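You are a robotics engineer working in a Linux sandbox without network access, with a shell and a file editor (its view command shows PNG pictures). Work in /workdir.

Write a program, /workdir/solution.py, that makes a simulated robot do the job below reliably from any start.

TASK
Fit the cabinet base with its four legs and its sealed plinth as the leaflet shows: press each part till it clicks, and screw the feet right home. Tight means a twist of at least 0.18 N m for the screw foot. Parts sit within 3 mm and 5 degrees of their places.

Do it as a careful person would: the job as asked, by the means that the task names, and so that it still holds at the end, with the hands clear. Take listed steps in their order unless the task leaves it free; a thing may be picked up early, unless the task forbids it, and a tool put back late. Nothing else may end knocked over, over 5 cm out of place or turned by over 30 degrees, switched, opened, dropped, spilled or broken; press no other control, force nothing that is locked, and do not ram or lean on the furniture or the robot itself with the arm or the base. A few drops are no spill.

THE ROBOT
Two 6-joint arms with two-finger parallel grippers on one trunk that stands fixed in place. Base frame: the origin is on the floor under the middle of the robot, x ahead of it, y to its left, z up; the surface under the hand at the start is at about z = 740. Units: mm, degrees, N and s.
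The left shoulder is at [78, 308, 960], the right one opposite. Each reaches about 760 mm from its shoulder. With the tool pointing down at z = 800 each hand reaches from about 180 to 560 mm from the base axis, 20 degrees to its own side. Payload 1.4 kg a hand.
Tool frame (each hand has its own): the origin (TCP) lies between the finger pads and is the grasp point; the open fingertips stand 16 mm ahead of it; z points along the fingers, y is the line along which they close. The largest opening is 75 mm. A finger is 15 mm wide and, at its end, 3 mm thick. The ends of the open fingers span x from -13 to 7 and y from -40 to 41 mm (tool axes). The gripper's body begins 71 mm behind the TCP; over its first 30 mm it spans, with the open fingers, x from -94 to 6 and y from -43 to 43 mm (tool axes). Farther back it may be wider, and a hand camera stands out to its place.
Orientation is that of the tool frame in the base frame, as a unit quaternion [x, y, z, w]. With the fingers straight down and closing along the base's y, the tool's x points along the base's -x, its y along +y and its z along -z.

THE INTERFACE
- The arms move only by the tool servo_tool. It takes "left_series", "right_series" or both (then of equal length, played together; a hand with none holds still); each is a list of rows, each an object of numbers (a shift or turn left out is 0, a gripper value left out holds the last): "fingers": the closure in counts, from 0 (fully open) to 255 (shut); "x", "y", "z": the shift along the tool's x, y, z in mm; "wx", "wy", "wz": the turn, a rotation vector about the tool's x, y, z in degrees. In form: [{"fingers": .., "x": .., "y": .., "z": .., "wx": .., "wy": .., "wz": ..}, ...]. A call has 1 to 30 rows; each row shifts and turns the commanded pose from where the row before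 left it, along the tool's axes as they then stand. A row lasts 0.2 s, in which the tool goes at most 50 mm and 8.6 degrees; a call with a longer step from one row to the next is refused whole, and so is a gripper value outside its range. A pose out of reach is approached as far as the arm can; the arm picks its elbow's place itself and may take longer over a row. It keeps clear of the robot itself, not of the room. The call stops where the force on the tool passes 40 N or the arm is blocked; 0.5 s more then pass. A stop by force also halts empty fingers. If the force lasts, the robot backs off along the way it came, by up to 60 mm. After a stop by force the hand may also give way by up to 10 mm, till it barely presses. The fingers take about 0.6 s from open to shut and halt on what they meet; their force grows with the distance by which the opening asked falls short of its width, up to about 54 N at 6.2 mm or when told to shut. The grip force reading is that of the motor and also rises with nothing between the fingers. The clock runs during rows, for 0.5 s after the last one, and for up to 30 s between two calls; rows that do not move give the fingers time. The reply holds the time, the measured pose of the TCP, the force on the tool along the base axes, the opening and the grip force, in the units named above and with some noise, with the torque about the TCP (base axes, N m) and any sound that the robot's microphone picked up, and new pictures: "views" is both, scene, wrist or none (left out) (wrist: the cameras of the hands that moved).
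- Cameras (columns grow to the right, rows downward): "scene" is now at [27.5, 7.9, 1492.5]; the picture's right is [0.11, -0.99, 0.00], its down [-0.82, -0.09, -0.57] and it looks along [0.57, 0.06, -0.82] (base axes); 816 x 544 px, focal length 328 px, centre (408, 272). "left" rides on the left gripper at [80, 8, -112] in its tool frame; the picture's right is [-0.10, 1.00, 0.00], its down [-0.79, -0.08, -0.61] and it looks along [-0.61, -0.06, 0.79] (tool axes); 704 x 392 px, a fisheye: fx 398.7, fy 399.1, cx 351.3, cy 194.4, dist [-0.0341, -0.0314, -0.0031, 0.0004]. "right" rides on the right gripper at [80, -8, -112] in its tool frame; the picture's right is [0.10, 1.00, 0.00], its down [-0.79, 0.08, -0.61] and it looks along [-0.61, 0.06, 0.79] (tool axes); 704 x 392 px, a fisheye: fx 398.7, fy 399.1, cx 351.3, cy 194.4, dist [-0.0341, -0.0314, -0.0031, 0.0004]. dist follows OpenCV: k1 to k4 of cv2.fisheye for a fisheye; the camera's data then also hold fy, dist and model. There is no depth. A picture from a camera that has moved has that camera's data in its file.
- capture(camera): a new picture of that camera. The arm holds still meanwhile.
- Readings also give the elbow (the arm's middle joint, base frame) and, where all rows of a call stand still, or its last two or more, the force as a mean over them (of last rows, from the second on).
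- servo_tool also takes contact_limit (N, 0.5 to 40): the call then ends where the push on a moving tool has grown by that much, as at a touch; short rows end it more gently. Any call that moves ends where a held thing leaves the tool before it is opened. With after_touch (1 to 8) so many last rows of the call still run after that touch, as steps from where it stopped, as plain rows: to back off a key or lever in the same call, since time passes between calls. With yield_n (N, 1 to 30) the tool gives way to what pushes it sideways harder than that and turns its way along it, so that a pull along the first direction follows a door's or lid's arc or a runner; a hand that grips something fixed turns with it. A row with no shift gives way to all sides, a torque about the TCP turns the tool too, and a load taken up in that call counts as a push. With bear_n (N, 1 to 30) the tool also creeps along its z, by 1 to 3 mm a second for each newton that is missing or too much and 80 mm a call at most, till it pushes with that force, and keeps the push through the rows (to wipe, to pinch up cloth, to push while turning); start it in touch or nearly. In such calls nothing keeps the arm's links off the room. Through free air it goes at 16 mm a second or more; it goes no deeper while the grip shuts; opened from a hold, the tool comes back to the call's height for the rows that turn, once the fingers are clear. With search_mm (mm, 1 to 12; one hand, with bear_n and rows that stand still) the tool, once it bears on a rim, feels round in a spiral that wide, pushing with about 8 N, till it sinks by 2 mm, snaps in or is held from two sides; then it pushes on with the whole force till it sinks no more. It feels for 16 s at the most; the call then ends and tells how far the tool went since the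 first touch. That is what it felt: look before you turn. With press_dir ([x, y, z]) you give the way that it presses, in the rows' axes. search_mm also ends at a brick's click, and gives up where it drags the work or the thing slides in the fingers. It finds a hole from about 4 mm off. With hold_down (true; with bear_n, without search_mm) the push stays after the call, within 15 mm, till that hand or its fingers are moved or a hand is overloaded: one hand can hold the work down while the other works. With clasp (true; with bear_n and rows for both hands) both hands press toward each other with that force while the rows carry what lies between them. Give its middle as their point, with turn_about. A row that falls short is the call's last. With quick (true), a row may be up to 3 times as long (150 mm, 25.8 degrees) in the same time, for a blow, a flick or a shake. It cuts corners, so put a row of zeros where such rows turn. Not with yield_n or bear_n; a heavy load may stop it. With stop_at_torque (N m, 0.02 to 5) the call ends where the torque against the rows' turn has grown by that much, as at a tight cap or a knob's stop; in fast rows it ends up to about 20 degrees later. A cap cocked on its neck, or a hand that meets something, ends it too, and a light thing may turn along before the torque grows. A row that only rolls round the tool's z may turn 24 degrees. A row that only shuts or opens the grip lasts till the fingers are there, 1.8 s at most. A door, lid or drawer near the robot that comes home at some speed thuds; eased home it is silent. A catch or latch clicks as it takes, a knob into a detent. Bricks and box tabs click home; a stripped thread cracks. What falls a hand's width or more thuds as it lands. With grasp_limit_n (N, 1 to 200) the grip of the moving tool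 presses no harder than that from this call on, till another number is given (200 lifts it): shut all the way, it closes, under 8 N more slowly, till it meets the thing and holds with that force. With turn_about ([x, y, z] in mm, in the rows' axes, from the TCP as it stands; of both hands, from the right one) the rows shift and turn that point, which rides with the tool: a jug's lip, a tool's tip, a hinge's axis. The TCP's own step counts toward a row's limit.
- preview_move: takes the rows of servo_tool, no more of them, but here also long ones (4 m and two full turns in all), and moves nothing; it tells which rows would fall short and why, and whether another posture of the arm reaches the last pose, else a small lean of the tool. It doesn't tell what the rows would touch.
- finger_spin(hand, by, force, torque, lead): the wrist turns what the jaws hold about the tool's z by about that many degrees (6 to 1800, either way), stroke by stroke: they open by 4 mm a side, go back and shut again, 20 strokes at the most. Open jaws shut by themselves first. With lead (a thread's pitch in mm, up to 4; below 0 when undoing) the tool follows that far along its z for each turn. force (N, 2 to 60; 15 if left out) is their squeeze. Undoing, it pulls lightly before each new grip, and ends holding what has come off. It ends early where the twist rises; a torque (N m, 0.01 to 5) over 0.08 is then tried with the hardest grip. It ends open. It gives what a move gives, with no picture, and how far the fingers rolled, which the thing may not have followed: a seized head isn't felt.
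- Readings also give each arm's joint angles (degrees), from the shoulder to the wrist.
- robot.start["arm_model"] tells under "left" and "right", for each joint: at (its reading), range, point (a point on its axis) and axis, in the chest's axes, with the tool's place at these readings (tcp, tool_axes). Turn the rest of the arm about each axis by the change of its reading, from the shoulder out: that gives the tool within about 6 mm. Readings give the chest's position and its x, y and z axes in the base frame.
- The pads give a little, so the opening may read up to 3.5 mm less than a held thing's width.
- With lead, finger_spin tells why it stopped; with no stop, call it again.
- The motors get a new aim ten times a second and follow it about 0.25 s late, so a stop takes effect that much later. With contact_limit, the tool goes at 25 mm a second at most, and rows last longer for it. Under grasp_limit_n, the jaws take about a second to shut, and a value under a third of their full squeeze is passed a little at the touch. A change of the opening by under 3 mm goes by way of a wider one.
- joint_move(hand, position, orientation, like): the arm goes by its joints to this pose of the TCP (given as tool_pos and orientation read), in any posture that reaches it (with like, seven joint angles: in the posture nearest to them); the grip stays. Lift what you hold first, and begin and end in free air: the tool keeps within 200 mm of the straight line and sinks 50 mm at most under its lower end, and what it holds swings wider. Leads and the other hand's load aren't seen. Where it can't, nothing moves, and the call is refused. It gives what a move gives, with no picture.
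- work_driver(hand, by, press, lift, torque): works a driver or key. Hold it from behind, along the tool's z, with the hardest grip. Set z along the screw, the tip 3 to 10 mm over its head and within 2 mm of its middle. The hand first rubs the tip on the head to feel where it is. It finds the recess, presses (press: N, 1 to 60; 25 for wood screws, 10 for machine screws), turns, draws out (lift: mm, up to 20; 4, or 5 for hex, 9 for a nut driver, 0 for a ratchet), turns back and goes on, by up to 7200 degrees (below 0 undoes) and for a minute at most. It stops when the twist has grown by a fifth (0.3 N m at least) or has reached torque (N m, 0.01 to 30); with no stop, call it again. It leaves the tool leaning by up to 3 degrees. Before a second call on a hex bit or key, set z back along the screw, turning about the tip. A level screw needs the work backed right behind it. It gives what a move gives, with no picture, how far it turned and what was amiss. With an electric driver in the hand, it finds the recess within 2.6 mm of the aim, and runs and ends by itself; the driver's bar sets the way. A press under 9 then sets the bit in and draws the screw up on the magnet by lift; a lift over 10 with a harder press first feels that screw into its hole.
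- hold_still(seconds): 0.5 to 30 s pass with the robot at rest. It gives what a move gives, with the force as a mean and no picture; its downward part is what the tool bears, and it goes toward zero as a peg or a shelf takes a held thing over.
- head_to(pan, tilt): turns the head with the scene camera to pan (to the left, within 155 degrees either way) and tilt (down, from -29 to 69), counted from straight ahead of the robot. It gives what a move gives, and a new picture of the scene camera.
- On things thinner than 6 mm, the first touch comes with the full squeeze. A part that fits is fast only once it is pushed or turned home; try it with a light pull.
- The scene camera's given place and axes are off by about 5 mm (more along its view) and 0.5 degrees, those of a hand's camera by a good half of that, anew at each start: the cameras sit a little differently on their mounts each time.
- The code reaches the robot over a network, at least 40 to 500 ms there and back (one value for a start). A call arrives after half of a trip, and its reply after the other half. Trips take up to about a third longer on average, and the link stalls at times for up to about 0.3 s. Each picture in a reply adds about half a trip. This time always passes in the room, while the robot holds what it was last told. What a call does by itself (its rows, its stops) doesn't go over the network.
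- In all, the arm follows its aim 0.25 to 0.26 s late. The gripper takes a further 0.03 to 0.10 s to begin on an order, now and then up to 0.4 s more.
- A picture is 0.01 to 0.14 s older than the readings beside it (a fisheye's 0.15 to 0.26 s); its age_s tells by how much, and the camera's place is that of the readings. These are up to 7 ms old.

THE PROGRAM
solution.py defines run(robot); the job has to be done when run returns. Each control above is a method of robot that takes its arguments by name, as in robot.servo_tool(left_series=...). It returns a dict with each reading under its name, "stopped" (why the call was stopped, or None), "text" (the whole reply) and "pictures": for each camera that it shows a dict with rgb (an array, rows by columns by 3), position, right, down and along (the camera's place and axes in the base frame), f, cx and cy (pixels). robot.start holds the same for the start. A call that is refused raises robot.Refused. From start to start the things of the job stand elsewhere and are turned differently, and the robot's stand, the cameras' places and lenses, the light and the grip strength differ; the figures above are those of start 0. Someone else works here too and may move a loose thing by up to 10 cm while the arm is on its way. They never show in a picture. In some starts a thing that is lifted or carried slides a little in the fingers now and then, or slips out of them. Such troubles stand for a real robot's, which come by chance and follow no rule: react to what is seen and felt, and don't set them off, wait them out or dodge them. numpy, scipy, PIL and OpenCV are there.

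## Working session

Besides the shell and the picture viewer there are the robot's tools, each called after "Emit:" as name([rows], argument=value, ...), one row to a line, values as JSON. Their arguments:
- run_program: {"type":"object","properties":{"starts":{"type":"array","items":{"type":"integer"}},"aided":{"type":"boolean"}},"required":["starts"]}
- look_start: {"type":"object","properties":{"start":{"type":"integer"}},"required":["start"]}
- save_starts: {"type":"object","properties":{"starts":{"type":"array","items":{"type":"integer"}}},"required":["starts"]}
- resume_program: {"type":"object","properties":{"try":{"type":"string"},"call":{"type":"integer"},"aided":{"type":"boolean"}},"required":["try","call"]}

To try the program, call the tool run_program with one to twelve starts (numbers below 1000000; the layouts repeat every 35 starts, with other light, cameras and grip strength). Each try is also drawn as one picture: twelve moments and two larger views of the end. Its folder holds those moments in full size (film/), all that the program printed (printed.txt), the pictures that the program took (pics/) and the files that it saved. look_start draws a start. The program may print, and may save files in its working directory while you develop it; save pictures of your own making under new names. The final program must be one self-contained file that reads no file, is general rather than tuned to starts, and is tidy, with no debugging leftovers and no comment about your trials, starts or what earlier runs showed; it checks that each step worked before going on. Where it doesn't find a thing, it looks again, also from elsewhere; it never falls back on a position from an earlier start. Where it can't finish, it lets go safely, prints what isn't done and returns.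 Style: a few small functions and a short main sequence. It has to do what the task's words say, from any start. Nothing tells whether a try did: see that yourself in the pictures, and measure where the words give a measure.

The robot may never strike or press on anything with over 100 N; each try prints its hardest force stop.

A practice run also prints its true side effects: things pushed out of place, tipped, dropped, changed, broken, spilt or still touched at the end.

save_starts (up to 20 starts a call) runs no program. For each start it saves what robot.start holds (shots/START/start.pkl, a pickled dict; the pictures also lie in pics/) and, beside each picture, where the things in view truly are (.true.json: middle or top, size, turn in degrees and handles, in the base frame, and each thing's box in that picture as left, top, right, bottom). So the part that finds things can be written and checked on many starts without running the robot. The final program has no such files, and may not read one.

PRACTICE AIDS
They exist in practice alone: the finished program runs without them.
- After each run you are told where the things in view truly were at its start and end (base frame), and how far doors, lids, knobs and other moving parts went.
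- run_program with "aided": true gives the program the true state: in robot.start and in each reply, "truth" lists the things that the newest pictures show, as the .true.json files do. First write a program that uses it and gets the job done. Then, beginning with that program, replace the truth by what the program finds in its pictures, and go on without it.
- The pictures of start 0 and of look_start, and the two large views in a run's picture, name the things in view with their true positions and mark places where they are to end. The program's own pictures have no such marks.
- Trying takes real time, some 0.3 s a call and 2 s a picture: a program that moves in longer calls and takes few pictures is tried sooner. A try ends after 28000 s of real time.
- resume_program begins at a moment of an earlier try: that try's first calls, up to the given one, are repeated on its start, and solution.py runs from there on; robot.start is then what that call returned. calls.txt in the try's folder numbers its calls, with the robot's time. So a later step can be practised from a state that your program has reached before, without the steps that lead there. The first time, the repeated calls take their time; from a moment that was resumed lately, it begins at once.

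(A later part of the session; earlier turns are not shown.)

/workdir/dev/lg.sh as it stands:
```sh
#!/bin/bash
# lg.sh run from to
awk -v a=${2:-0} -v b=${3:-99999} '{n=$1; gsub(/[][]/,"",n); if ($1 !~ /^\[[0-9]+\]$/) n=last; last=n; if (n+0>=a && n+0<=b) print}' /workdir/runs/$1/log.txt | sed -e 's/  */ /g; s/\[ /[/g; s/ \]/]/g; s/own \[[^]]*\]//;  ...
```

```bash
cd /workdir; for r in runs/024*; do echo $r; dev/lg.sh $(basename $r) | grep -v "\[\[" | cut -c1-150; done
```

```text
runs/024_start10
[47] calib [1.9 1.5 1.4 1.2 1.6 2.1 2. 1.8 1.1 1.1 1.6 1.3 2.5 2.4 1.3 4.1 2.2 3.7 1.5 1.3] [0. 0. -86.5 350.2 -39.5 758.]
[74] looked left 18 364 12 [0 0 0 0 0 0 0 0 0 1 2 1 2 0 0 0 0 0]
[94] looked right 14 408 9 [0 0 0 0 0 0 0 0 0 0 0 0 0 0]
[95] real 320.8882257938385 cpu 17.187428133 pics 43
runs/024_start12
[49] calib [0.7 1.5 1.9 1.5 1.2 2.1 0.5 1.4 0.9 1.4 1. 1. 1.9 2.3 2.2 1.5 2.4 0.8 1.6 1.7] [-0. -0. -92.9 393.7 10.6 758.]
[71] looked left 14 368 10 [0 0 0 0 0 0 0 0 0 0 0 0 0 0]
[89] looked right 12 367 8 [0 0 0 0 0 0 0 0 0 0 0 0]
[90] real 303.7405939102173 cpu 15.951767991999999 pics 40
runs/024_start19
[48] calib [2.7 1.4 1.6 1.8 1.6 0.9 2. 0.6 1.4 1.2 1.2 1. 1.4 1.7 2. 1.1 1.8 1.6 1.4 1.2] [-0. -0. -93. 390.5 10.5 758.]
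[64] looked left 12 319 7 [0 0 0 0 0 0 0 0 0 0 0 0]
[84] looked right 14 365 9 [0 0 0 0 0 0 0 0 0 0 0 1 0 0]
[85] real 266.16740465164185 cpu 14.546585787 pics 38
runs/024_start22
[40] >> ["right hand out of reach, approached as far as the arm can: row 18 (row 18: the arm would meet the robot's body; short by 5.0 mm and 1.0 degr
[49] calib [1.9 3.2 2.4 2.2 3. 1.8 1.7 1.5 1.2 1.4 1.4 1.5 2.1 2.9 1.9 2.1 5.3 1.2 2.3 1.3] [-0. -0. -90.8 370.6 -85.3 758.]
[67] looked left 13 322 8 [0 0 0 0 0 0 0 1 0 1 0 0 0]
[85] looked right 12 421 8 [0 0 0 0 0 0 0 0 1 0 0 0]
[86] real 267.690744638443 cpu 15.038490104 pics 38
runs/024_start24
[11] >> ["left hand out of reach, approached as far as the arm can: row 17 (row 17: the arm would meet the robot's body; short by 5.0 mm and 2.0 degre
[30] >> ["right hand out of reach, approached as far as the arm can: row 11 (row 11: the arm would meet the robot's body; short by 8.0 mm and 4.0 degr
[49] calib [2. 1.2 1.1 1.4 1.7 2.2 1.5 1.8 1. 0.7 2. 5.5 4. 2.8 1.5 0.8 2.9 2.6 1.5 1.5] [-0. -0. -93.9 306.5 -37.4 758.]
[73] looked left 17 340 11 [0 0 0 0 0 0 0 0 0 1 1 1 0 0 0 0 0]
[95] looked right 16 431 10 [0 0 0 0 0 0 0 0 0 0 1 0 0 0 0 0]
[96] real 321.3413517475128 cpu 16.741917914000002 pics 43
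runs/024_start28
[47] calib [1.4 1. 0.9 1.2 1.6 1.6 1. 1.1 1.1 1.3 0.9 1.4 1.2 1.1 2.5 2.1 11.9 1. 1.4 1.8] [-0. -0. -179.6 451.6 -7. 758.]
[65] looked left 12 373 8 [0 0 0 0 0 0 0 0 1 0 0 0]
[79] looked right 11 382 6 [0 0 0 0 0 0 1 0 0 0 0]
[80] real 245.6649570465088 cpu 14.121491295 pics 36
runs/024_start29
[48] calib [1.5 1.4 2. 2.3 1.3 2.1 2. 1. 1.4 0.6 1.5 0.7 2.6 1.7 1.3 1.4 1.7 1.2 0.6 1.3] [-0. -0. -92.9 437.1 4.1 758.]
[64] looked left 13 366 7 [0 0 0 0 0 0 1 0 0 0 0 0 0]
[84] looked right 13 293 9 [1 0 0 0 0 0 1 1 0 0 2 0 0]
[86] real 262.07685708999634 cpu 14.282389127 pics 38
runs/024_start3
[36] >> ["right hand out of reach, approached as far as the arm can: row 15 (row 15: the arm would meet the robot's body; short by 4.0 mm and 1.0 degr
[48] calib [1.9 1.9 1.1 3.4 2.7 1.3 1.1 1.3 1.1 1.3 2.2 1.1 1.5 2.7 8.5 1.9 2.1 2. 1.9 1.3] [0. 0. -88.1 319.1 -52. 758.]
[70] looked left 16 326 10 [0 0 0 0 0 0 1 1 2 0 0 0 0 0 0 0]
[96] looked right 18 578 11 [0 0 0 0 0 0 0 0 0 0 0 0 0 0 0 0 0 0]
[97] real 293.68852734565735 cpu 16.279847255 pics 43
runs/024_start30
[48] calib [1.6 1.4 1.3 1.6 0.9 1.8 1.6 1.1 1.2 0.6 2.6 1.6 2.6 2.7 1.9 2.2 4.5 1.8 1.6 2.] [0. 0. -88.9 424.8 -263.7 758.]
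[63] looked left 10 239 6 [0 0 0 0 0 0 1 1 0 0]
[89] looked right 15 388 12 [0 0 0 0 1 0 0 0 0 0 0 0 0 0 0]
[90] real 274.9066581726074 cpu 14.869466385 pics 40
runs/024_start31
[48] calib [1.1 0.7 2.2 0.8 1. 1.9 2.1 0.9 1.2 0.7 1.4 1.1 1.9 1.7 2.4 4.4 1.3 1.1 1.4 1.4] [0. 0. -88.5 418.7 -10.5 758.]
[66] looked left 11 317 8 [0 0 0 0 0 0 0 2 0 0 0]
[82] looked right 11 367 7 [0 0 0 0 0 0 0 0 0 0 0]
[83] real 246.01355266571045 cpu 13.712852478 pics 37
runs/024_start34
[48] calib [1.6 1.6 1.8 1.9 2. 1.3 2.1 1.9 1.2 1.5 1.7 1.2 2.3 1.9 1.7 1.5 2.6 1.6 11. 1.4] [-0. -0. -91.1 379.6 -97.2 758.]
[69] looked left 13 281 9 [0 0 0 0 0 0 0 2 0 1 0 0 0]
[91] looked right 12 430 10 [0 0 0 0 0 0 0 0 1 0 0 0]
[92] real 296.09942388534546 cpu 15.923473866999998 pics 41
runs/024_start4
[48] calib [1.9 1.2 1. 1.2 2. 2.6 2. 1.5 1.2 1.6 2. 0.8 1.5 2. 1.5 1.2 1.2 1.5 1.5 0.9] [-0. -0. -95.3 449.2 -107.9 758.]
[70] looked left 15 348 10 [0 0 0 0 0 0 0 2 2 0 0 0 0 0 0]
[98] looked right 18 481 12 [0 0 0 0 0 0 0 0 0 0 1 0 0 0 0 0 0 0]
[99] real 302.5979449748993 cpu 16.548383764999997 pics 44
```

```bash
cd /workdir && ls && wc -l src/*.py && ls dev && ls runs | tail -20
```

```text
__pycache__
dev
pics
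runs
shots
solution.py
src
start0
   89 src/a_geometry.py
  141 src/b_shapes.py
  194 src/c_views.py
  225 src/d_arm.py
  144 src/e_bench.py
  121 src/f_calibrate.py
  131 src/g_survey.py
  116 src/h_grasp.py
  128 src/i_insert.py
   91 src/j_screw.py
 1380 total
base0.py
base1.py
cal.pkl
cal2.pkl
dims.pkl
dims.py
kin.py
lg.sh
lib.py
m1.py
m10.py
m2.py
m3.py
m4.py
m5.py
m6.py
m7.py
m8.py
m9.py
mk.sh
mont.py
mr.py
rec.py
t1.py
t10.py
t11.py
t12.py
t13.py
t14.py
t15.py
t15b.py
t16.py
t17.py
t18.py
t19.py
t2.py
t20.py
t21.py
t22.py
t23.py
t24.py
t25.py
t26.py
t27.py
t28.py
t29.py
t3.py
t30.py
t31.py
t32.py
t33.py
t34.py
t35.py
t36.py
t37.py
t4.py
t5.py
t6.py
t7.py
t8.py
t9.py
truth.py
v0.py
x.py
019_start15
019_start17
019_start6
020_start15
020_start17
021_start17
022_start17
023_start17
024_start10
024_start12
024_start19
024_start22
024_start24
024_start28
024_start29
024_start3
024_start30
024_start31
024_start34
024_start4
```

```bash
cd /workdir && cat src/a_geometry.py src/b_shapes.py
```

```text
"""Fits a cabinet base with four legs, two plinth clips, the plinth board and its sealing strip.

Every thing is found by matching a simple solid model of it to the edges in a picture.  The base
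panel doubles as the target on which the arms and cameras are calibrated.  Parts are pressed home
by loading the arm's soft joints.  Units are mm, degrees and N; a pose is a 4 x 4 matrix.
"""
from copy import copy
from dataclasses import dataclass
from itertools import product

import cv2
import numpy as np
from numpy.linalg import inv, norm, solve
from scipy.spatial.transform import Rotation

X, Y, Z = np.eye(3)
TABLE = 740.0


class Setback(Exception):
    """A step did not work out; it may be tried again."""


# ---------------------------------------------------------------- geometry

def unit(v):
    return v / (norm(v, axis=-1, keepdims=True) + 1e-12)


def pose(axes, origin):
    T = np.eye(4)
    T[:3, :3], T[:3, 3] = axes, origin
    return T


def shift(v):
    return pose(np.eye(3), v)


def turn(v):
    """The pose turned by a rotation vector."""
    return pose(cv2.Rodrigues(np.radians(np.asarray(v, float)))[0], 0)


def twist(v):
    """The pose for six numbers: a rotation vector, then a shift."""
    return shift(v[3:6]) @ turn(v[:3])


def untwist(T):
    return np.r_[Rotation.from_matrix(T[:3, :3]).as_rotvec(degrees=True), T[:3, 3]]


def carry(T, points):
    return np.asarray(points) @ T[:3, :3].T + T[:3, 3]


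def aligned(origin, z, y):
    """The pose with this z axis whose y axis is nearest to the given one."""
    x = unit(np.cross(y, z))
    return pose(np.c_[x, np.cross(unit(z), x), unit(z)], origin)


def level(T, height):
    """The upright pose at this height that is nearest to T."""
    return aligned([*T[:2, 3], height], Z, T[:3, 1])


def downward(yaw, pitch=0):
    """A tool that points down, its camera facing along yaw, pitched that way by some degrees."""
    return turn(Z * yaw) @ turn(Y * (180 - pitch))


def heading(v):
    return np.degrees(np.arctan2(v[1], v[0]))


def tilt(T):
    return np.degrees(np.arccos(np.clip(T[2, 2], -1, 1)))


def apart(A, B):
    return norm(A[:3, 3] - B[:3, 3])


def wrapped(angle):
    return (angle + 180) % 360 - 180


# ---------------------------------------------------------------- solid models
# An edge sample is a row of point, tangent, outward direction and polarity
# (+1: brighter outside, -1: darker outside, 0: either).

def line_edge(a, b, outward, step, polarity=0):
    a, b = np.array(a, float), np.array(b, float)
    n = max(1, round(norm(b - a) / step))
    points = a + np.outer((np.arange(n) + 0.5) / n, b - a)
    return np.c_[points, np.tile(np.r_[unit(b - a), unit(np.array(outward)), polarity], (n, 1))]


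def circle_edge(centre, radius, outward, upward, step, polarity=0):
    angles = np.linspace(0, 2 * np.pi, max(12, round(2 * np.pi * radius / step)), endpoint=False)
    radial = np.c_[np.cos(angles), np.sin(angles), 0 * angles]
    return np.c_[centre + radius * radial, np.cross(Z, radial),
                 unit(outward * radial + upward * Z), 0 * angles + polarity]


def polygon_edge(corners, step, polarity):
    corners = np.array(corners, float)
    return np.vstack([line_edge(a, b, (a + b) / 2 - corners.mean(0), step, polarity)
                      for a, b in zip(corners, np.roll(corners, 1, 0))])


def box_edges(box, step):
    limits = np.reshape(box, (3, 2))
    middle, half = limits.mean(1), np.diff(limits)[:, 0] / 2
    edges = []
    for out in map(np.array, product((-1, 0, 1), repeat=3)):
        if abs(out).sum() == 2:
            at, along = middle + half * out, half * (out == 0)
            edges.append(line_edge(at - along, at + along, out, step))
    return np.vstack(edges)


class Shape:
    """A solid of rings (r0, r1, z0, z1, bevel of the top rim) about z and boxes (x0, x1, y0, y1, z0, z1)."""

    def __init__(self, name, rings=(), boxes=(), outline=1, step=3.0, rounding=0.0, marks=None, weight=0.3):
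        self.name, self.rings, self.boxes = name, rings, boxes
        self.outline, self.step, self.marks, self.weight = outline, step, marks, weight
        pieces = [(box_edges(box, step), rounding) for box in boxes]
        for r0, r1, *ends, bevel in rings:
            pieces += [(circle_edge(z * Z, r, out, up, step), rounding + bevel * (out + up == 2))
                       for r, out in ((r0, -1), (r1, 1)) if r for z, up in zip(ends, (-1, 1))]
        rims = self.true_edges(np.vstack([np.c_[edge, [radius] * len(edge)] for edge, radius in pieces]))
        self.rims, self.points, self.rounding = rims[:, :10], rims[:, :3], rims[:, 10:]
        self.bottom, self.top = self.points[:, 2].min(), self.points[:, 2].max()
        self.radius = norm(self.points, axis=1).max()

    def true_edges(self, edges):
        """Drops the seams between pieces, and makes creases sharp and point into the open."""
        out, side = edges[:, 6:9], np.cross(edges[:, 3:6], edges[:, 6:9])
        ways = np.array([out, side, -side])
        free = self.distance(edges[:, :3] + 0.3 * ways) > 0
        edges[:, 6:9] = (ways * free[..., None]).sum(0)
        edges[:, 10] *= free.all(0)
        return edges[free.sum(0) % 2 == 1]

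    def distance(self, points):
        """Roughly how far the points lie outside the solid (below zero: inside)."""
        x, y, z = np.moveaxis(points, -1, 0)
        r, most = np.hypot(x, y), np.maximum.reduce
        parts = [most([(r0 or -99) - r, r - r1, z0 - z, z - z1]) for r0, r1, z0, z1, _ in self.rings]
        parts += [most([x0 - x, x - x1, y0 - y, y - y1, z0 - z, z - z1])
                  for x0, x1, y0, y1, z0, z1 in self.boxes]
        return np.minimum.reduce(parts)

    def blocks(self, starts, directions, reach=75.0, step=2.0):
        lengths = np.arange(1, reach, step, dtype=np.float32)[:, None, None]
        return self.distance(np.float32(starts) + lengths * np.float32(directions)).min(0) < 0

    def edges(self, eye):
        """The edge samples that can be seen from a point."""
        if self.marks is not None:
            return self.marks
        edges = [np.c_[self.rims, self.rounding]]
        for (_, r, z0, z1, bevel), side in product(self.rings, (-1, 1)):
            if norm(eye[:2]) > r + 1:
                angle = np.arctan2(eye[1], eye[0]) + side * np.arccos(r / norm(eye[:2]))
                out = np.array([np.cos(angle), np.sin(angle), 0])
                flank = line_edge(r * out + z0 * Z, r * out + (z1 - bevel) * Z, out, self.step)
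                edges.append(np.c_[flank, np.zeros(len(flank))])
        edges = np.vstack(edges)
        edges = edges[~self.blocks(edges[:, :3] + 0.4 * edges[:, 6:9], unit(eye - edges[:, :3]))]
        out, radius, sight = edges[:, 6:9], edges[:, 10:], unit(eye - edges[:, :3])
        normal = unit(np.cross(edges[:, 3:6], sight))
        share = (normal * out).sum(1, keepdims=True)
        normal, contour = normal * np.sign(share), abs(share[:, 0]) > 0.7
        edges[:, 9] = self.outline * (contour & ~self.blocks(edges[:, :3] + normal, -sight))
        edges[:, :3] += radius * (np.where(contour[:, None], normal, out) - 1.41 * out)
        apart_from_contours = (sight @ sight[contour].T).max(1, initial=0) < np.cos(0.011)
        return edges[contour | apart_from_contours & (radius[:, 0] < 1.1), :10]


def knurled(shape, lobes, depth):
    """Makes a shape's widest rims wavy."""
    radii = norm(shape.points[:, :2], axis=1)
    for edge in (shape.rims[k] for k in np.flatnonzero(radii > radii.max() - 0.1)):
        radial, phase = unit(edge[:3] * [1, 1, 0]), lobes * np.arctan2(edge[1], edge[0])
        edge[:3] += depth * np.cos(phase) * radial
        edge[3:6] -= depth * lobes / radii.max() * np.sin(phase) * radial
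    return shape


def rectangle(x, y0, y1):
    return [(-x, y0, 0), (x, y0, 0), (x, y1, 0), (-x, y1, 0)]


# The panel's frame lies on its top face, with y towards the blue (plinth) edge.
HOLES = [np.array([x, y, 0.0]) for y in (45, -100) for x in (-115, 115)]
PANEL = Shape("base panel", boxes=[(-160, 160, -140, 140, -18, 0)], marks=np.vstack(
    [polygon_edge(rectangle(160, -140, 140), 7, -1), polygon_edge(rectangle(150, 115, 133), 7, 1)]
    + [circle_edge(hole, 7.4, 1, 0, 3, 1) for hole in HOLES]))
SOCKET = Shape("leg socket", [(0, 7, -17.5, -6.5, 0), (0, 27.75, -6.5, -4.1, 0), (14.1, 19.4, -4.2, 16.5, 1.7)], step=2)
TUBE = Shape("leg tube", [(0, 13.75, -38.6, -21.2, 0), (0, 18.85, -21.3, -17.1, 0), (10.05, 15.87, -17.2, 38.3, 1.3)],
             outline=0, step=2)
FOOT = knurled(Shape("screw foot", [(0, 9, -19, 4.7, 0), (0, 25.5, 4.7, 19, 0)], step=2, rounding=1), 16, 0.5)
CLIP = Shape("plinth clip", [(16.2, 19.75, -8, 8, 0)],
             [(-14.1, 14.1, 17, 29.4, -8, 8), (-14.1, 14.1, 33.9, 37.2, -8, 8),
              (-14.1, -10.85, 14, 36, -8, 8), (10.85, 14.1, 14, 36, -8, 8)], outline=0, step=2.5, rounding=0.35)
BOARD = Shape("plinth board", outline=0, weight=3, boxes=[(-160, 160, -8, 8, -46, 46)] + [
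    (x - half, x + half, *rest) for x in (-115, 115) for half, *rest in
    [(13, -9.5, -8, 2, 34), (10, -15, -9, 2, 9), (10, -18, -15, -15, 9)]])
STRIP = Shape("sealing strip", outline=0, boxes=[(-162, 162, -10, 10, -8, 2.2), (-160, 160, -0.6, 0.6, 2, 7.4)])
TRAY = Shape("tray", boxes=[(-160, 160, -80, 80, -25, 0)], outline=0, step=10)
LEAFLET = Shape("leaflet", boxes=[(-215, 215, -3, 40, 0, 320)], step=40)
STAND = Shape("robot's stand", boxes=[(-200, 170, -405, 405, 780, 865)], step=40)


@dataclass(eq=False)
class Thing:
    shape: Shape
    T: np.ndarray
    fitted: bool = False

    @property
    def at(self):
        return self.T[:3, 3]
```

```bash
cd /workdir && cat src/c_views.py src/d_arm.py
```

```text
# ---------------------------------------------------------------- pictures and model fitting

def sample(image, pixels):
    flat = np.float32(pixels).reshape(-1, pixels.shape[-2], 2)
    values = cv2.remap(image, flat, None, cv2.INTER_LINEAR, borderMode=cv2.BORDER_REPLICATE)
    return values.reshape(pixels.shape[:-1] + image.shape[2:])


class View:
    """A picture with its lens, the camera's pose and a mask of the pixels that can be used."""

    def __init__(self, picture):
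        self.rgb = cv2.GaussianBlur(np.float32(picture["rgb"]), (0, 0), 0.7)
        self.focal = np.array([picture["f"], picture.get("fy", picture["f"])])
        self.centre = np.array([picture["cx"], picture["cy"]]) - 0.5
        self.lens = np.r_[picture["dist"][::-1], 1] if "dist" in picture else None
        self.T = aligned(picture["position"], np.array(picture["along"]), picture["down"])
        self.free = np.zeros(self.rgb.shape[:2], np.float32)
        self.free[3:-3, 3:-3] = 1
        self.gradients = {}

    def project(self, points):
        local = (np.asarray(points) - self.T[:3, 3]) @ self.T[:3, :3]
        across, depth = local[..., :2], local[..., 2:]
        if self.lens is None:
            return across / np.maximum(depth, 1) * self.focal + self.centre
        radius = norm(across, axis=-1, keepdims=True) + 1e-9
        angle = np.minimum(np.arctan2(radius, depth), 1.3)
        return across / radius * angle * np.polyval(self.lens, angle ** 2) * self.focal + self.centre

    def rays(self, pixels):
        flat = (np.asarray(pixels) - self.centre) / self.focal
        radius = norm(flat, axis=-1, keepdims=True) + 1e-9
        angle = np.arctan(radius)
        for _ in range(0 if self.lens is None else 12):
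            angle = radius / np.polyval(self.lens, angle ** 2)
        return np.concatenate([flat / radius * np.sin(angle), np.cos(angle)], -1) @ self.T[:3, :3].T

    def on_level(self, pixels, height):
        """Where the pixels' rays meet a level plane."""
        rays = self.rays(pixels)
        return self.T[:3, 3] + rays * (height - self.T[2, 3]) / np.minimum(rays[..., 2:], -0.01)

    def sees(self, points):
        return sample(self.free, self.project(points)) > 0.9

    def tones(self, bare):
        """Maps of the picture's warmth and brightness, which are 0 and 1 at points of bare table."""
        colours = sample(self.rgb, self.project(bare))[self.sees(bare)]
        table = np.median(colours if len(colours) > 9 else self.rgb[self.free > 0], 0) + 10
        red, green, blue = np.moveaxis((self.rgb + 10) / table, 2, 0)
        return (red - blue) / (red + blue), green.copy()

    def slopes(self, blur):
        """The direction of the brightness gradient; its length nears 1 on a distinct edge."""
        if blur not in self.gradients:
            grey = cv2.GaussianBlur(np.sqrt(self.rgb.mean(2) + 20), (0, 0), blur)
            change = np.dstack(np.gradient(grey)[::-1]) * (blur + 1)
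            size = np.sqrt((change ** 2).sum(2) + 0.15 ** 2)
            self.gradients[blur] = np.float32(change * (self.free / size)[..., None])
        return self.gradients[blur]

    def hide(self, points, margin):
        """Masks out the hull of some points."""
        hull = cv2.convexHull(np.int32(self.project(points).round()))
        cv2.fillConvexPoly(self.free, hull, 0)
        cv2.polylines(self.free, [hull], True, 0, 2 * margin)


def moved_edges(edges, T):
    """Edge samples carried by a pose, or by each of a stack of poses."""
    turned = [edges[:, k:k + 3] @ np.swapaxes(T[..., :3, :3], -1, -2) for k in (0, 3, 6)]
    return np.concatenate([turned[0] + T[..., None, :3, 3], *turned[1:], 0 * turned[0][..., :1] + edges[:, 9:]], -1)


def unscreened(eye, points, screens):
    """Which of the points lie behind none of the screening things."""
    clear = np.ones(len(points), bool)
    for thing in screens:
        starts, sight = carry(inv(thing.T), points), unit(eye - points) @ thing.T[:3, :3]
        near = norm(np.cross(starts, sight), axis=1) < thing.shape.radius
        if near.any():
            starts, sight = starts[near], sight[near]
            skip = np.maximum(2, -(starts * sight).sum(1, keepdims=True) - thing.shape.radius)
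            clear[near] &= ~thing.shape.blocks(starts + skip * sight, sight, 2 * thing.shape.radius, 3)
    return clear


def seen_edges(view, shape, T, screens=(), anywhere=False):
    """The shape's edge samples in the base frame, without those behind the screening things."""
    eye = view.T[:3, 3]
    edges = moved_edges(shape.edges(carry(inv(T), eye)), T)
    edges = edges[view.sees(edges[:, :3]) | anywhere]
    return edges[unscreened(eye, edges[:, :3], screens)]


def edge_pixels(view, edges):
    """The samples' pixels, with the edges' tangents and outward normals in the picture."""
    points = edges[..., :3]
    at = view.project(points)
    along = unit(view.project(points + 0.1 * edges[..., 3:6]) - at)
    normal = along[..., ::-1] * [1, -1]
    normal[((view.project(points + 0.1 * edges[..., 6:9]) - at) * normal).sum(-1) < 0] *= -1
    return at, along, normal


def match_edges(view, edges, reach):
    """For each edge sample: its normal in the picture, the pixel of the likeliest edge along
    that normal, and how distinct that edge is (0 to 1)."""
    (at, along, normal), polarity = edge_pixels(view, edges), edges[:, 9:]
    steps = np.arange(-reach - 1.5, reach + 1.6, 0.5)
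    line = at[:, None] + steps[:, None] * normal[:, None]
    colour = np.mean([sample(view.rgb, line + k * along[:, None]) for k in (-2.4, -0.8, 0.8, 2.4)], 0)
    change, steps = colour[:, 4:] - colour[:, :-4], steps[3:-3]
    size = norm(change, axis=2) / np.sqrt(colour[:, 2:-2].mean(2) + 20)
    before, here, after = size[:, :-2], size[:, 1:-1], size[:, 2:]
    peak = (here >= before) & (here > after) & (change[:, 1:-1].sum(2) * polarity >= 0)
    merit = peak * np.sqrt(here) * np.exp(-0.7 * (steps / reach) ** 2)
    pick = np.arange(len(at)), merit.argmax(1)
    bend = np.minimum(before[pick] - 2 * here[pick] + after[pick], -1e-6)
    found = at + normal * (steps[pick[1]] + np.clip((before - after)[pick] / bend / 4, -1, 1))[:, None]
    distinct = peak[pick] * here[pick] ** 2 / (here[pick] ** 2 + 1)
    return normal, found, distinct * (sample(view.free, found) > 0.9)


def edge_slopes(view, edges, T):
    """How far (px) a twist of T moves each edge sample along its normal in the picture."""
    at, _, normal = edge_pixels(view, edges)
    moved = np.array([carry(T @ twist(step) @ inv(T), edges[:, :3]) for step in np.eye(6) * 0.01])
    return ((view.project(moved) - at) * normal).sum(2).T / 0.01


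def edge_equations(view, edges, T, reach):
    """The misses (px) of the edge samples, their slopes and their weights."""
    normal, found, weight = match_edges(view, edges, reach)
    return ((view.project(edges[:, :3]) - found) * normal).sum(1), edge_slopes(view, edges, T), weight


@dataclass
class Fit:
    T: np.ndarray
    support: float           # the share of the model's edges that the pictures bear out
    information: np.ndarray  # the inverse covariance of a twist of T


def fit(views, shape, T, spread, reaches=(8, 5, 3, 2), screens=(), prior=None):
    """Fits a shape's pose to the pictures' edges.  The spread tells how far the pose may stray
    from the prior one (else from T): turns about, and shifts along, the outer axes."""
    prior = T if prior is None else prior
    axes = np.kron(np.eye(2), prior[:3, :3].T) * spread
    stiffness = inv(axes @ axes.T + np.diag([0, 0, 50 * bool(shape.rings), 0, 0, 0]))
    for reach in reaches:
        sets = [(view, seen_edges(view, shape, T, screens)) for view in views]
        sets = [edge_equations(view, edges, T, reach) for view, edges in sets if len(edges) > 11]
        if not sets:
            return Fit(T, 0.0, stiffness)
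        miss, slope, distinct = map(np.concatenate, zip(*sets))
        strayed, step = untwist(inv(prior) @ T), np.zeros(6)
        for scale in np.array([0.8, 0.5, 0.35, 0.3, 0.3]) * reach:
            weight = distinct / (1 + ((miss + slope @ step) / scale / 1.5) ** 2) ** 2 / (2 * scale) ** 2
            information = slope.T @ (slope * weight[:, None]) + stiffness
            step = -solve(information, slope.T @ (weight * miss) + stiffness @ strayed)
        T = T @ twist(step)
    return Fit(T, float(np.mean(distinct * np.exp(-((miss + slope @ step) / 1.3) ** 2))), information)


def best_fit(fits):
    return max(fits, key=lambda found: found.support)


def likeliest(view, shape, T, moves, blur, count=1, screens=()):
    """Tries small moves of a shape against a picture; gives the best scores with their poses."""
    edges, moves = seen_edges(view, shape, T, screens, anywhere=True), np.array(moves)
    edges = edges[::1 + len(edges) // 150]
    at, along, normal = edge_pixels(view, moved_edges(edges, moves))
    slopes = sample(view.slopes(blur), at)
    across, askew = (slopes * normal).sum(2), (slopes * along).sum(2)
    score = (np.where(edges[:, 9], across * edges[:, 9], abs(across)) - abs(askew) / 2).sum(1) / (len(edges) + 1)
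    return [(score[k], moves[k] @ T) for k in np.argsort(-score)[:count]]


def disc(radius, step):
    """A grid of points on a level disc."""
    steps = np.arange(-(radius // step), radius // step + 1) * step
    return np.array([(x, y, 0) for x, y in product(steps, steps) if np.hypot(x, y) <= radius + step / 2])


def slide(view, shape, T, radius, blur, screens=()):
    """Slides a shape across the picture by up to a radius (px); gives the best score and pose."""
    eye = aligned(view.T[:3, 3], T[:3, 3] - view.T[:3, 3], view.T[:3, 1])
    moves = eye @ np.array([turn(np.degrees(swing)) for swing in disc(radius, 1.5 * blur) / view.focal[0]]) @ inv(eye)
    return likeliest(view, shape, T, moves, blur, 1, screens)[0]


# ---------------------------------------------------------------- one arm

JOINTS = [0, 1, 3, 4, 5, 6]                           # where the six joints are in the readings
UPRIGHT = np.array([0, 0, 90, 0, 90, 0])              # the readings from which angles count here
LINKS = np.array([(20, 0, 0), (0, 0, 264), (245, 0, 60), (74, 0, 0), (0, 0, 0)], float)
FLANGE = twist([0, 90, 0, 166.3, 0, -44])
STIFFNESS = np.radians([80, 80, 80, 11, 10, 10]) * 1000   # N mm a degree
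SLACK = np.array([0.28, 0.7, 0.55, 0.42, 0.45, 0.42])     # lag from friction
BACKLASH = np.array([0.17, 0.05, 0, 0.02, 0.055, 0.065])
SAG = np.array([0, 0.18, 0, 0.5, 1.1, 0])                 # for each 100 mm of the hand's lever
FINGER = np.array([(16, -7, 2.5), (3, -16, 4.8), (-10, -25, 7), (-28, -40, 14),
                   (-50, -70, 23), (-62, -94, 24)])   # sections: z, x of the back edge, thickness
OPEN = 75.0
PINCH = np.array([0, 0, 9.0])    # the point of the tool that is laid on a gripped thing


def finger_corners(side, opening, sections):
    return np.array([(x, side * (opening / 2 + y), z) for z, back, thick in sections
                     for x in np.linspace(6, back, 2 + int(-back // 12)) for y in (0, thick)])


def hand_balls(opening):
    """Balls (x, y, z, radius) that stand for the hand, in its tool frame."""
    fingers = np.vstack([finger_corners(side, opening, FINGER) for side in (-1, 1)])
    body = [(x, y, -82, 20) for x in (-12, -44, -76) for y in (-28, 0, 28)]
    return np.vstack([np.c_[fingers, np.zeros(len(fingers))], body,
                      [(-44, 0, -125, 34), (20, 0, -125, 14), (50, 0, -125, 14), (90, 0, -124, 27)]])


def rows_between(A, B):
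    step = untwist(inv(A) @ B)
    count = int(max(norm(step[:3]) / 8.4, norm(step[3:]) / 48)) + 1
    marks = [twist(step * k / count) for k in range(count + 1)]
    return [dict(zip(("wx", "wy", "wz", "x", "y", "z"), untwist(inv(a) @ b).tolist()))
            for a, b in zip(marks, marks[1:])]


class Arm:
    """One arm: its calibrated kinematics, its camera, and moves that allow for joint friction."""

    def __init__(self, robot, side):
        self.robot, self.side = robot, side
        self.outward = 1 if side == "left" else -1
        self.base = np.array([60, 300 * self.outward, 960.0])
        self.signs = np.array([-self.outward, 1, 1, 1, self.outward, -self.outward])
        ranges = np.array(robot.start["arm_model"][side]["range"])[JOINTS]
        self.limits = np.sort((ranges.T - UPRIGHT) * self.signs, 0)
        self.errors = np.zeros((4, 6))  # the joints' offsets and sags, twists of the base and the camera
        self.lean, self.play = np.zeros(6), np.zeros(6)   # taken-up friction and backlash
        self.held, self.grip = None, None                 # the thing in the hand, and its pose there
        self.clicks = 0
        self.read(robot.start)
        self.aim = self.q.copy()
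        self.mount = inv(self.frames(self.q)[-1]) @ View(robot.start["pictures"][side]).T

    # kinematics

    def frames(self, q):
        T, frames = np.eye(4), []
        for link, axis, angle in zip([self.base, *LINKS], (Z, Y, Y, Y, Z, X), q):
            T = T @ pose(cv2.Rodrigues(axis * np.radians(angle))[0], link)
            frames.append(T)
        return np.array(frames + [T @ FLANGE])

    def jacobian(self, q, point=(0, 0, 0)):
        """How a point of the tool (mm) and the tool's turn follow each joint, per radian."""
        frames = self.frames(q)
        axes = frames[range(6), :3, [2, 1, 1, 1, 2, 0]]
        return np.c_[np.cross(axes, carry(frames[-1], point) - frames[:6, :3, 3]), axes].T

    def sag(self, angles):
        return -(SAG + self.errors[1]) * self.jacobian(angles, (-35, 0, -100))[2] / 100

    def true_frames(self, q):
        angles = q + self.errors[0]
        mounting = shift(self.base) @ twist(self.errors[2]) @ shift(-self.base)
        return mounting @ self.frames(angles + self.sag(angles))

    def tool_at(self, q):
        return self.true_frames(q)[-1]

    def camera_at(self, q):
        return self.tool_at(q) @ twist(self.errors[3]) @ self.mount

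    @property
    def tool(self):
        return self.tool_at(self.q + self.play)

    def joints_for(self, T, margin=0.0):
        """The joint angles for a tool pose, or None where it is out of reach."""
        flange = inv(shift(self.base) @ twist(self.errors[2])) @ T @ inv(FLANGE)
        wrist = flange[:3, 3]
        plane = turn(Z * heading(wrist))[:3, :3].T
        wrist, (ahead, across, _) = plane @ wrist, (plane @ flange[:3, :3]).T
        pitch, yaw = np.degrees([np.arctan2(-ahead[2], ahead[0]), np.arcsin(ahead[1] * 0.999999)])
        pitch = wrapped(pitch - 45) + 45
        across = (turn(Y * pitch) @ turn(Z * yaw))[:3, :3].T @ across
        span = wrist - LINKS[0] - turn(Y * pitch)[:3, :3] @ LINKS[3]
        upper, fore, length = norm(LINKS[1]), norm(LINKS[2]), norm(span)
        if not 100 < length < upper + fore - 1 - margin:
            return None
        rise = heading(span[::2])
        lift = np.degrees(np.arccos((upper ** 2 + length ** 2 - fore ** 2) / (2 * upper * length)))
        droop = np.degrees(np.arccos((fore ** 2 + length ** 2 - upper ** 2) / (2 * fore * length)))
        shoulder, forearm = 90 - rise - lift, droop - rise + heading(LINKS[2, ::2])
        angles = np.array([-heading(plane[:, 0]), shoulder, forearm - shoulder, pitch - forearm,
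                           yaw, heading(across[1:])])
        q = angles - self.errors[0] - self.sag(angles)
        return q if ((q > self.limits[0] + margin) & (q < self.limits[1] - margin)).all() else None

    def reach(self, T):
        q = self.joints_for(T)
        if q is None:
            raise Setback(f"out of the {self.side} arm's reach")
        return q

    def line(self, A, B, step=10.0, margin=0.0):
        """The joint angles along a straight move of the tool, or None."""
        way = untwist(inv(A) @ B)
        count = int(max(norm(way[3:]), 3 * norm(way[:3])) / step) + 1
        path = [self.joints_for(A @ twist(way * (k + 1) / count), margin) for k in range(count)]
        return None if any(q is None for q in path) else path

    def balls(self, q, opening):
        frames = self.true_frames(q)
        hand, (elbow, wrist, knuckle) = hand_balls(opening), frames[2:5, :3, 3]
        links = np.vstack([np.linspace(elbow, wrist, 5), knuckle, knuckle + 40 * frames[4, :3, 2]])
        return np.vstack([np.c_[carry(frames[-1], hand[:, :3]), hand[:, 3]], np.c_[links, [42] * 7]])

    # talking to the robot

    def read(self, reply):
        q = (np.array(reply[self.side + "_joint angles"])[JOINTS] - UPRIGHT) * self.signs
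        slope = np.radians(self.jacobian(q)[:3])
        miss = reply[self.side + "_tool_pos"] - self.frames(q)[-1, :3, 3]
        self.q = q + slope.T @ solve(slope @ slope.T + 12 * np.eye(3), miss)
        self.width = reply[self.side + "_grip_width"]
        self.force = np.array(reply.get(self.side + "_mean force", reply[self.side + "_force"]))
        self.torque = np.array(reply[self.side + "_torque"])
        self.clicks += any(sound in reply["text"] for sound in ("snap", "click"))

    def send(self, aims, opening=None, rest=1, **options):
        """Leads the command through these joint angles, one to a row."""
        poses = [self.frames(aim)[-1] for aim in [self.aim, *aims]]
        rows = [row for A, B in zip(poses, poses[1:]) for row in rows_between(A, B)]
        rows += [{"x": 0.0} for _ in range(rest)]
        if opening is not None:
            rows[0]["fingers"] = round(255 * (1 - min(opening, OPEN) / OPEN))
        for aim in aims:
            lean = self.lean + aim - self.aim
            self.aim, self.lean = aim, np.clip(lean, -SLACK, SLACK)
            self.play = np.clip(self.play - (lean - self.lean), -BACKLASH, BACKLASH)
        for first in range(0, len(rows), 30):
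            reply = self.robot.servo_tool(**{self.side + "_series": rows[first:first + 30]}, **options)
            self.read(reply)
            if reply["stopped"]:
                self.aim, self.lean = self.q.copy(), np.zeros(6)
                return reply["stopped"]
        return None

    def lead_for(self, q, point, force, torque=(0, 0, 0)):
        """How far the command has to lead for a point of the tool to exert a force and torque (N mm)."""
        return self.jacobian(q, point).T @ np.r_[force, torque] / STIFFNESS

    def burden(self, q):
        return self.lead_for(q, self.grip[:3, 3], self.held.shape.weight * Z) if self.held else np.zeros(6)

    def follow(self, path, opening=None, load=None, **options):
        """Moves through these joint angles, each joint led by as much as friction holds it back.
        A load is a further lead that builds up against a contact; a move without one ends in
        free air, and so tells how far the robot's command has drifted."""
        aims, lean, last = [], self.lean, self.q + self.play
        for q in path:
            lean = np.clip(lean + SLACK * (q - last) / 0.1, -SLACK, SLACK)
            aims.append(q + (0 if load is None else load) + self.burden(q) + lean * (1 + BACKLASH / SLACK))
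            last = q
        stopped = self.send(aims, opening, **options)
        if stopped and "stop_at_torque" not in options:
            raise Setback(f"the {self.side} arm was {stopped}")
        if load is None:
            self.aim = self.aim + 0.6 * np.clip(self.q + self.play - last, -1.5, 1.5)
        return stopped

    def move(self, T, step=10.0, opening=None, load=None):
        """Moves the tool straight to a pose, by a step (mm) a row."""
        path = self.line(self.tool, T, step)
        if path is None:
            raise Setback(f"out of the {self.side} arm's reach")
        self.follow(path, opening, load)

    def settle(self, T, within=2.0):
        for _ in range(3):
            if apart(T, self.tool) > within:
                self.move(T)

    def hop(self, T):
        """Lifts the tool and lowers it straight to a pose.  Every joint comes in from one side,
        so that friction acts alike in each hop."""
        end = self.reach(T)
        way = 3 * (end - self.reach(shift(-5 * Z) @ T))
        detour = np.where(way < -0.02, -1, 1) * np.maximum(2 * SLACK - 0.75 * abs(way), 0)
        shares = np.linspace(1, 0, 9)[:, None]
        self.follow([end + way / 2, *(end + shares * way + np.maximum(shares - 0.25, 0) / 0.75 * detour)])

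    def relax(self):
        self.send(list(np.linspace(self.aim, self.q, 3)[1:]))
        self.lean = np.zeros(6)

    def set_fingers(self, opening, **options):
        self.send([], opening, rest=2, **options)

    def look(self):
        view = View(self.robot.capture(camera=self.side)["pictures"][self.side])
        view.q = self.q + self.play
        return self.register(view, self.width)

    def register(self, view, opening, margin=3):
        """Gives a view its calibrated pose and masks the hand in it."""
        view.T, view.tool = self.camera_at(view.q), self.tool_at(view.q)
        for side, k in product((-1, 1), range(len(FINGER) - 1)):
            view.hide(carry(view.tool, finger_corners(side, opening, FINGER[k:k + 2])), margin)
        view.hide(carry(view.tool, list(product((6, -94), (-62, 0, 62), (-61, -100)))), margin)
        return view
```

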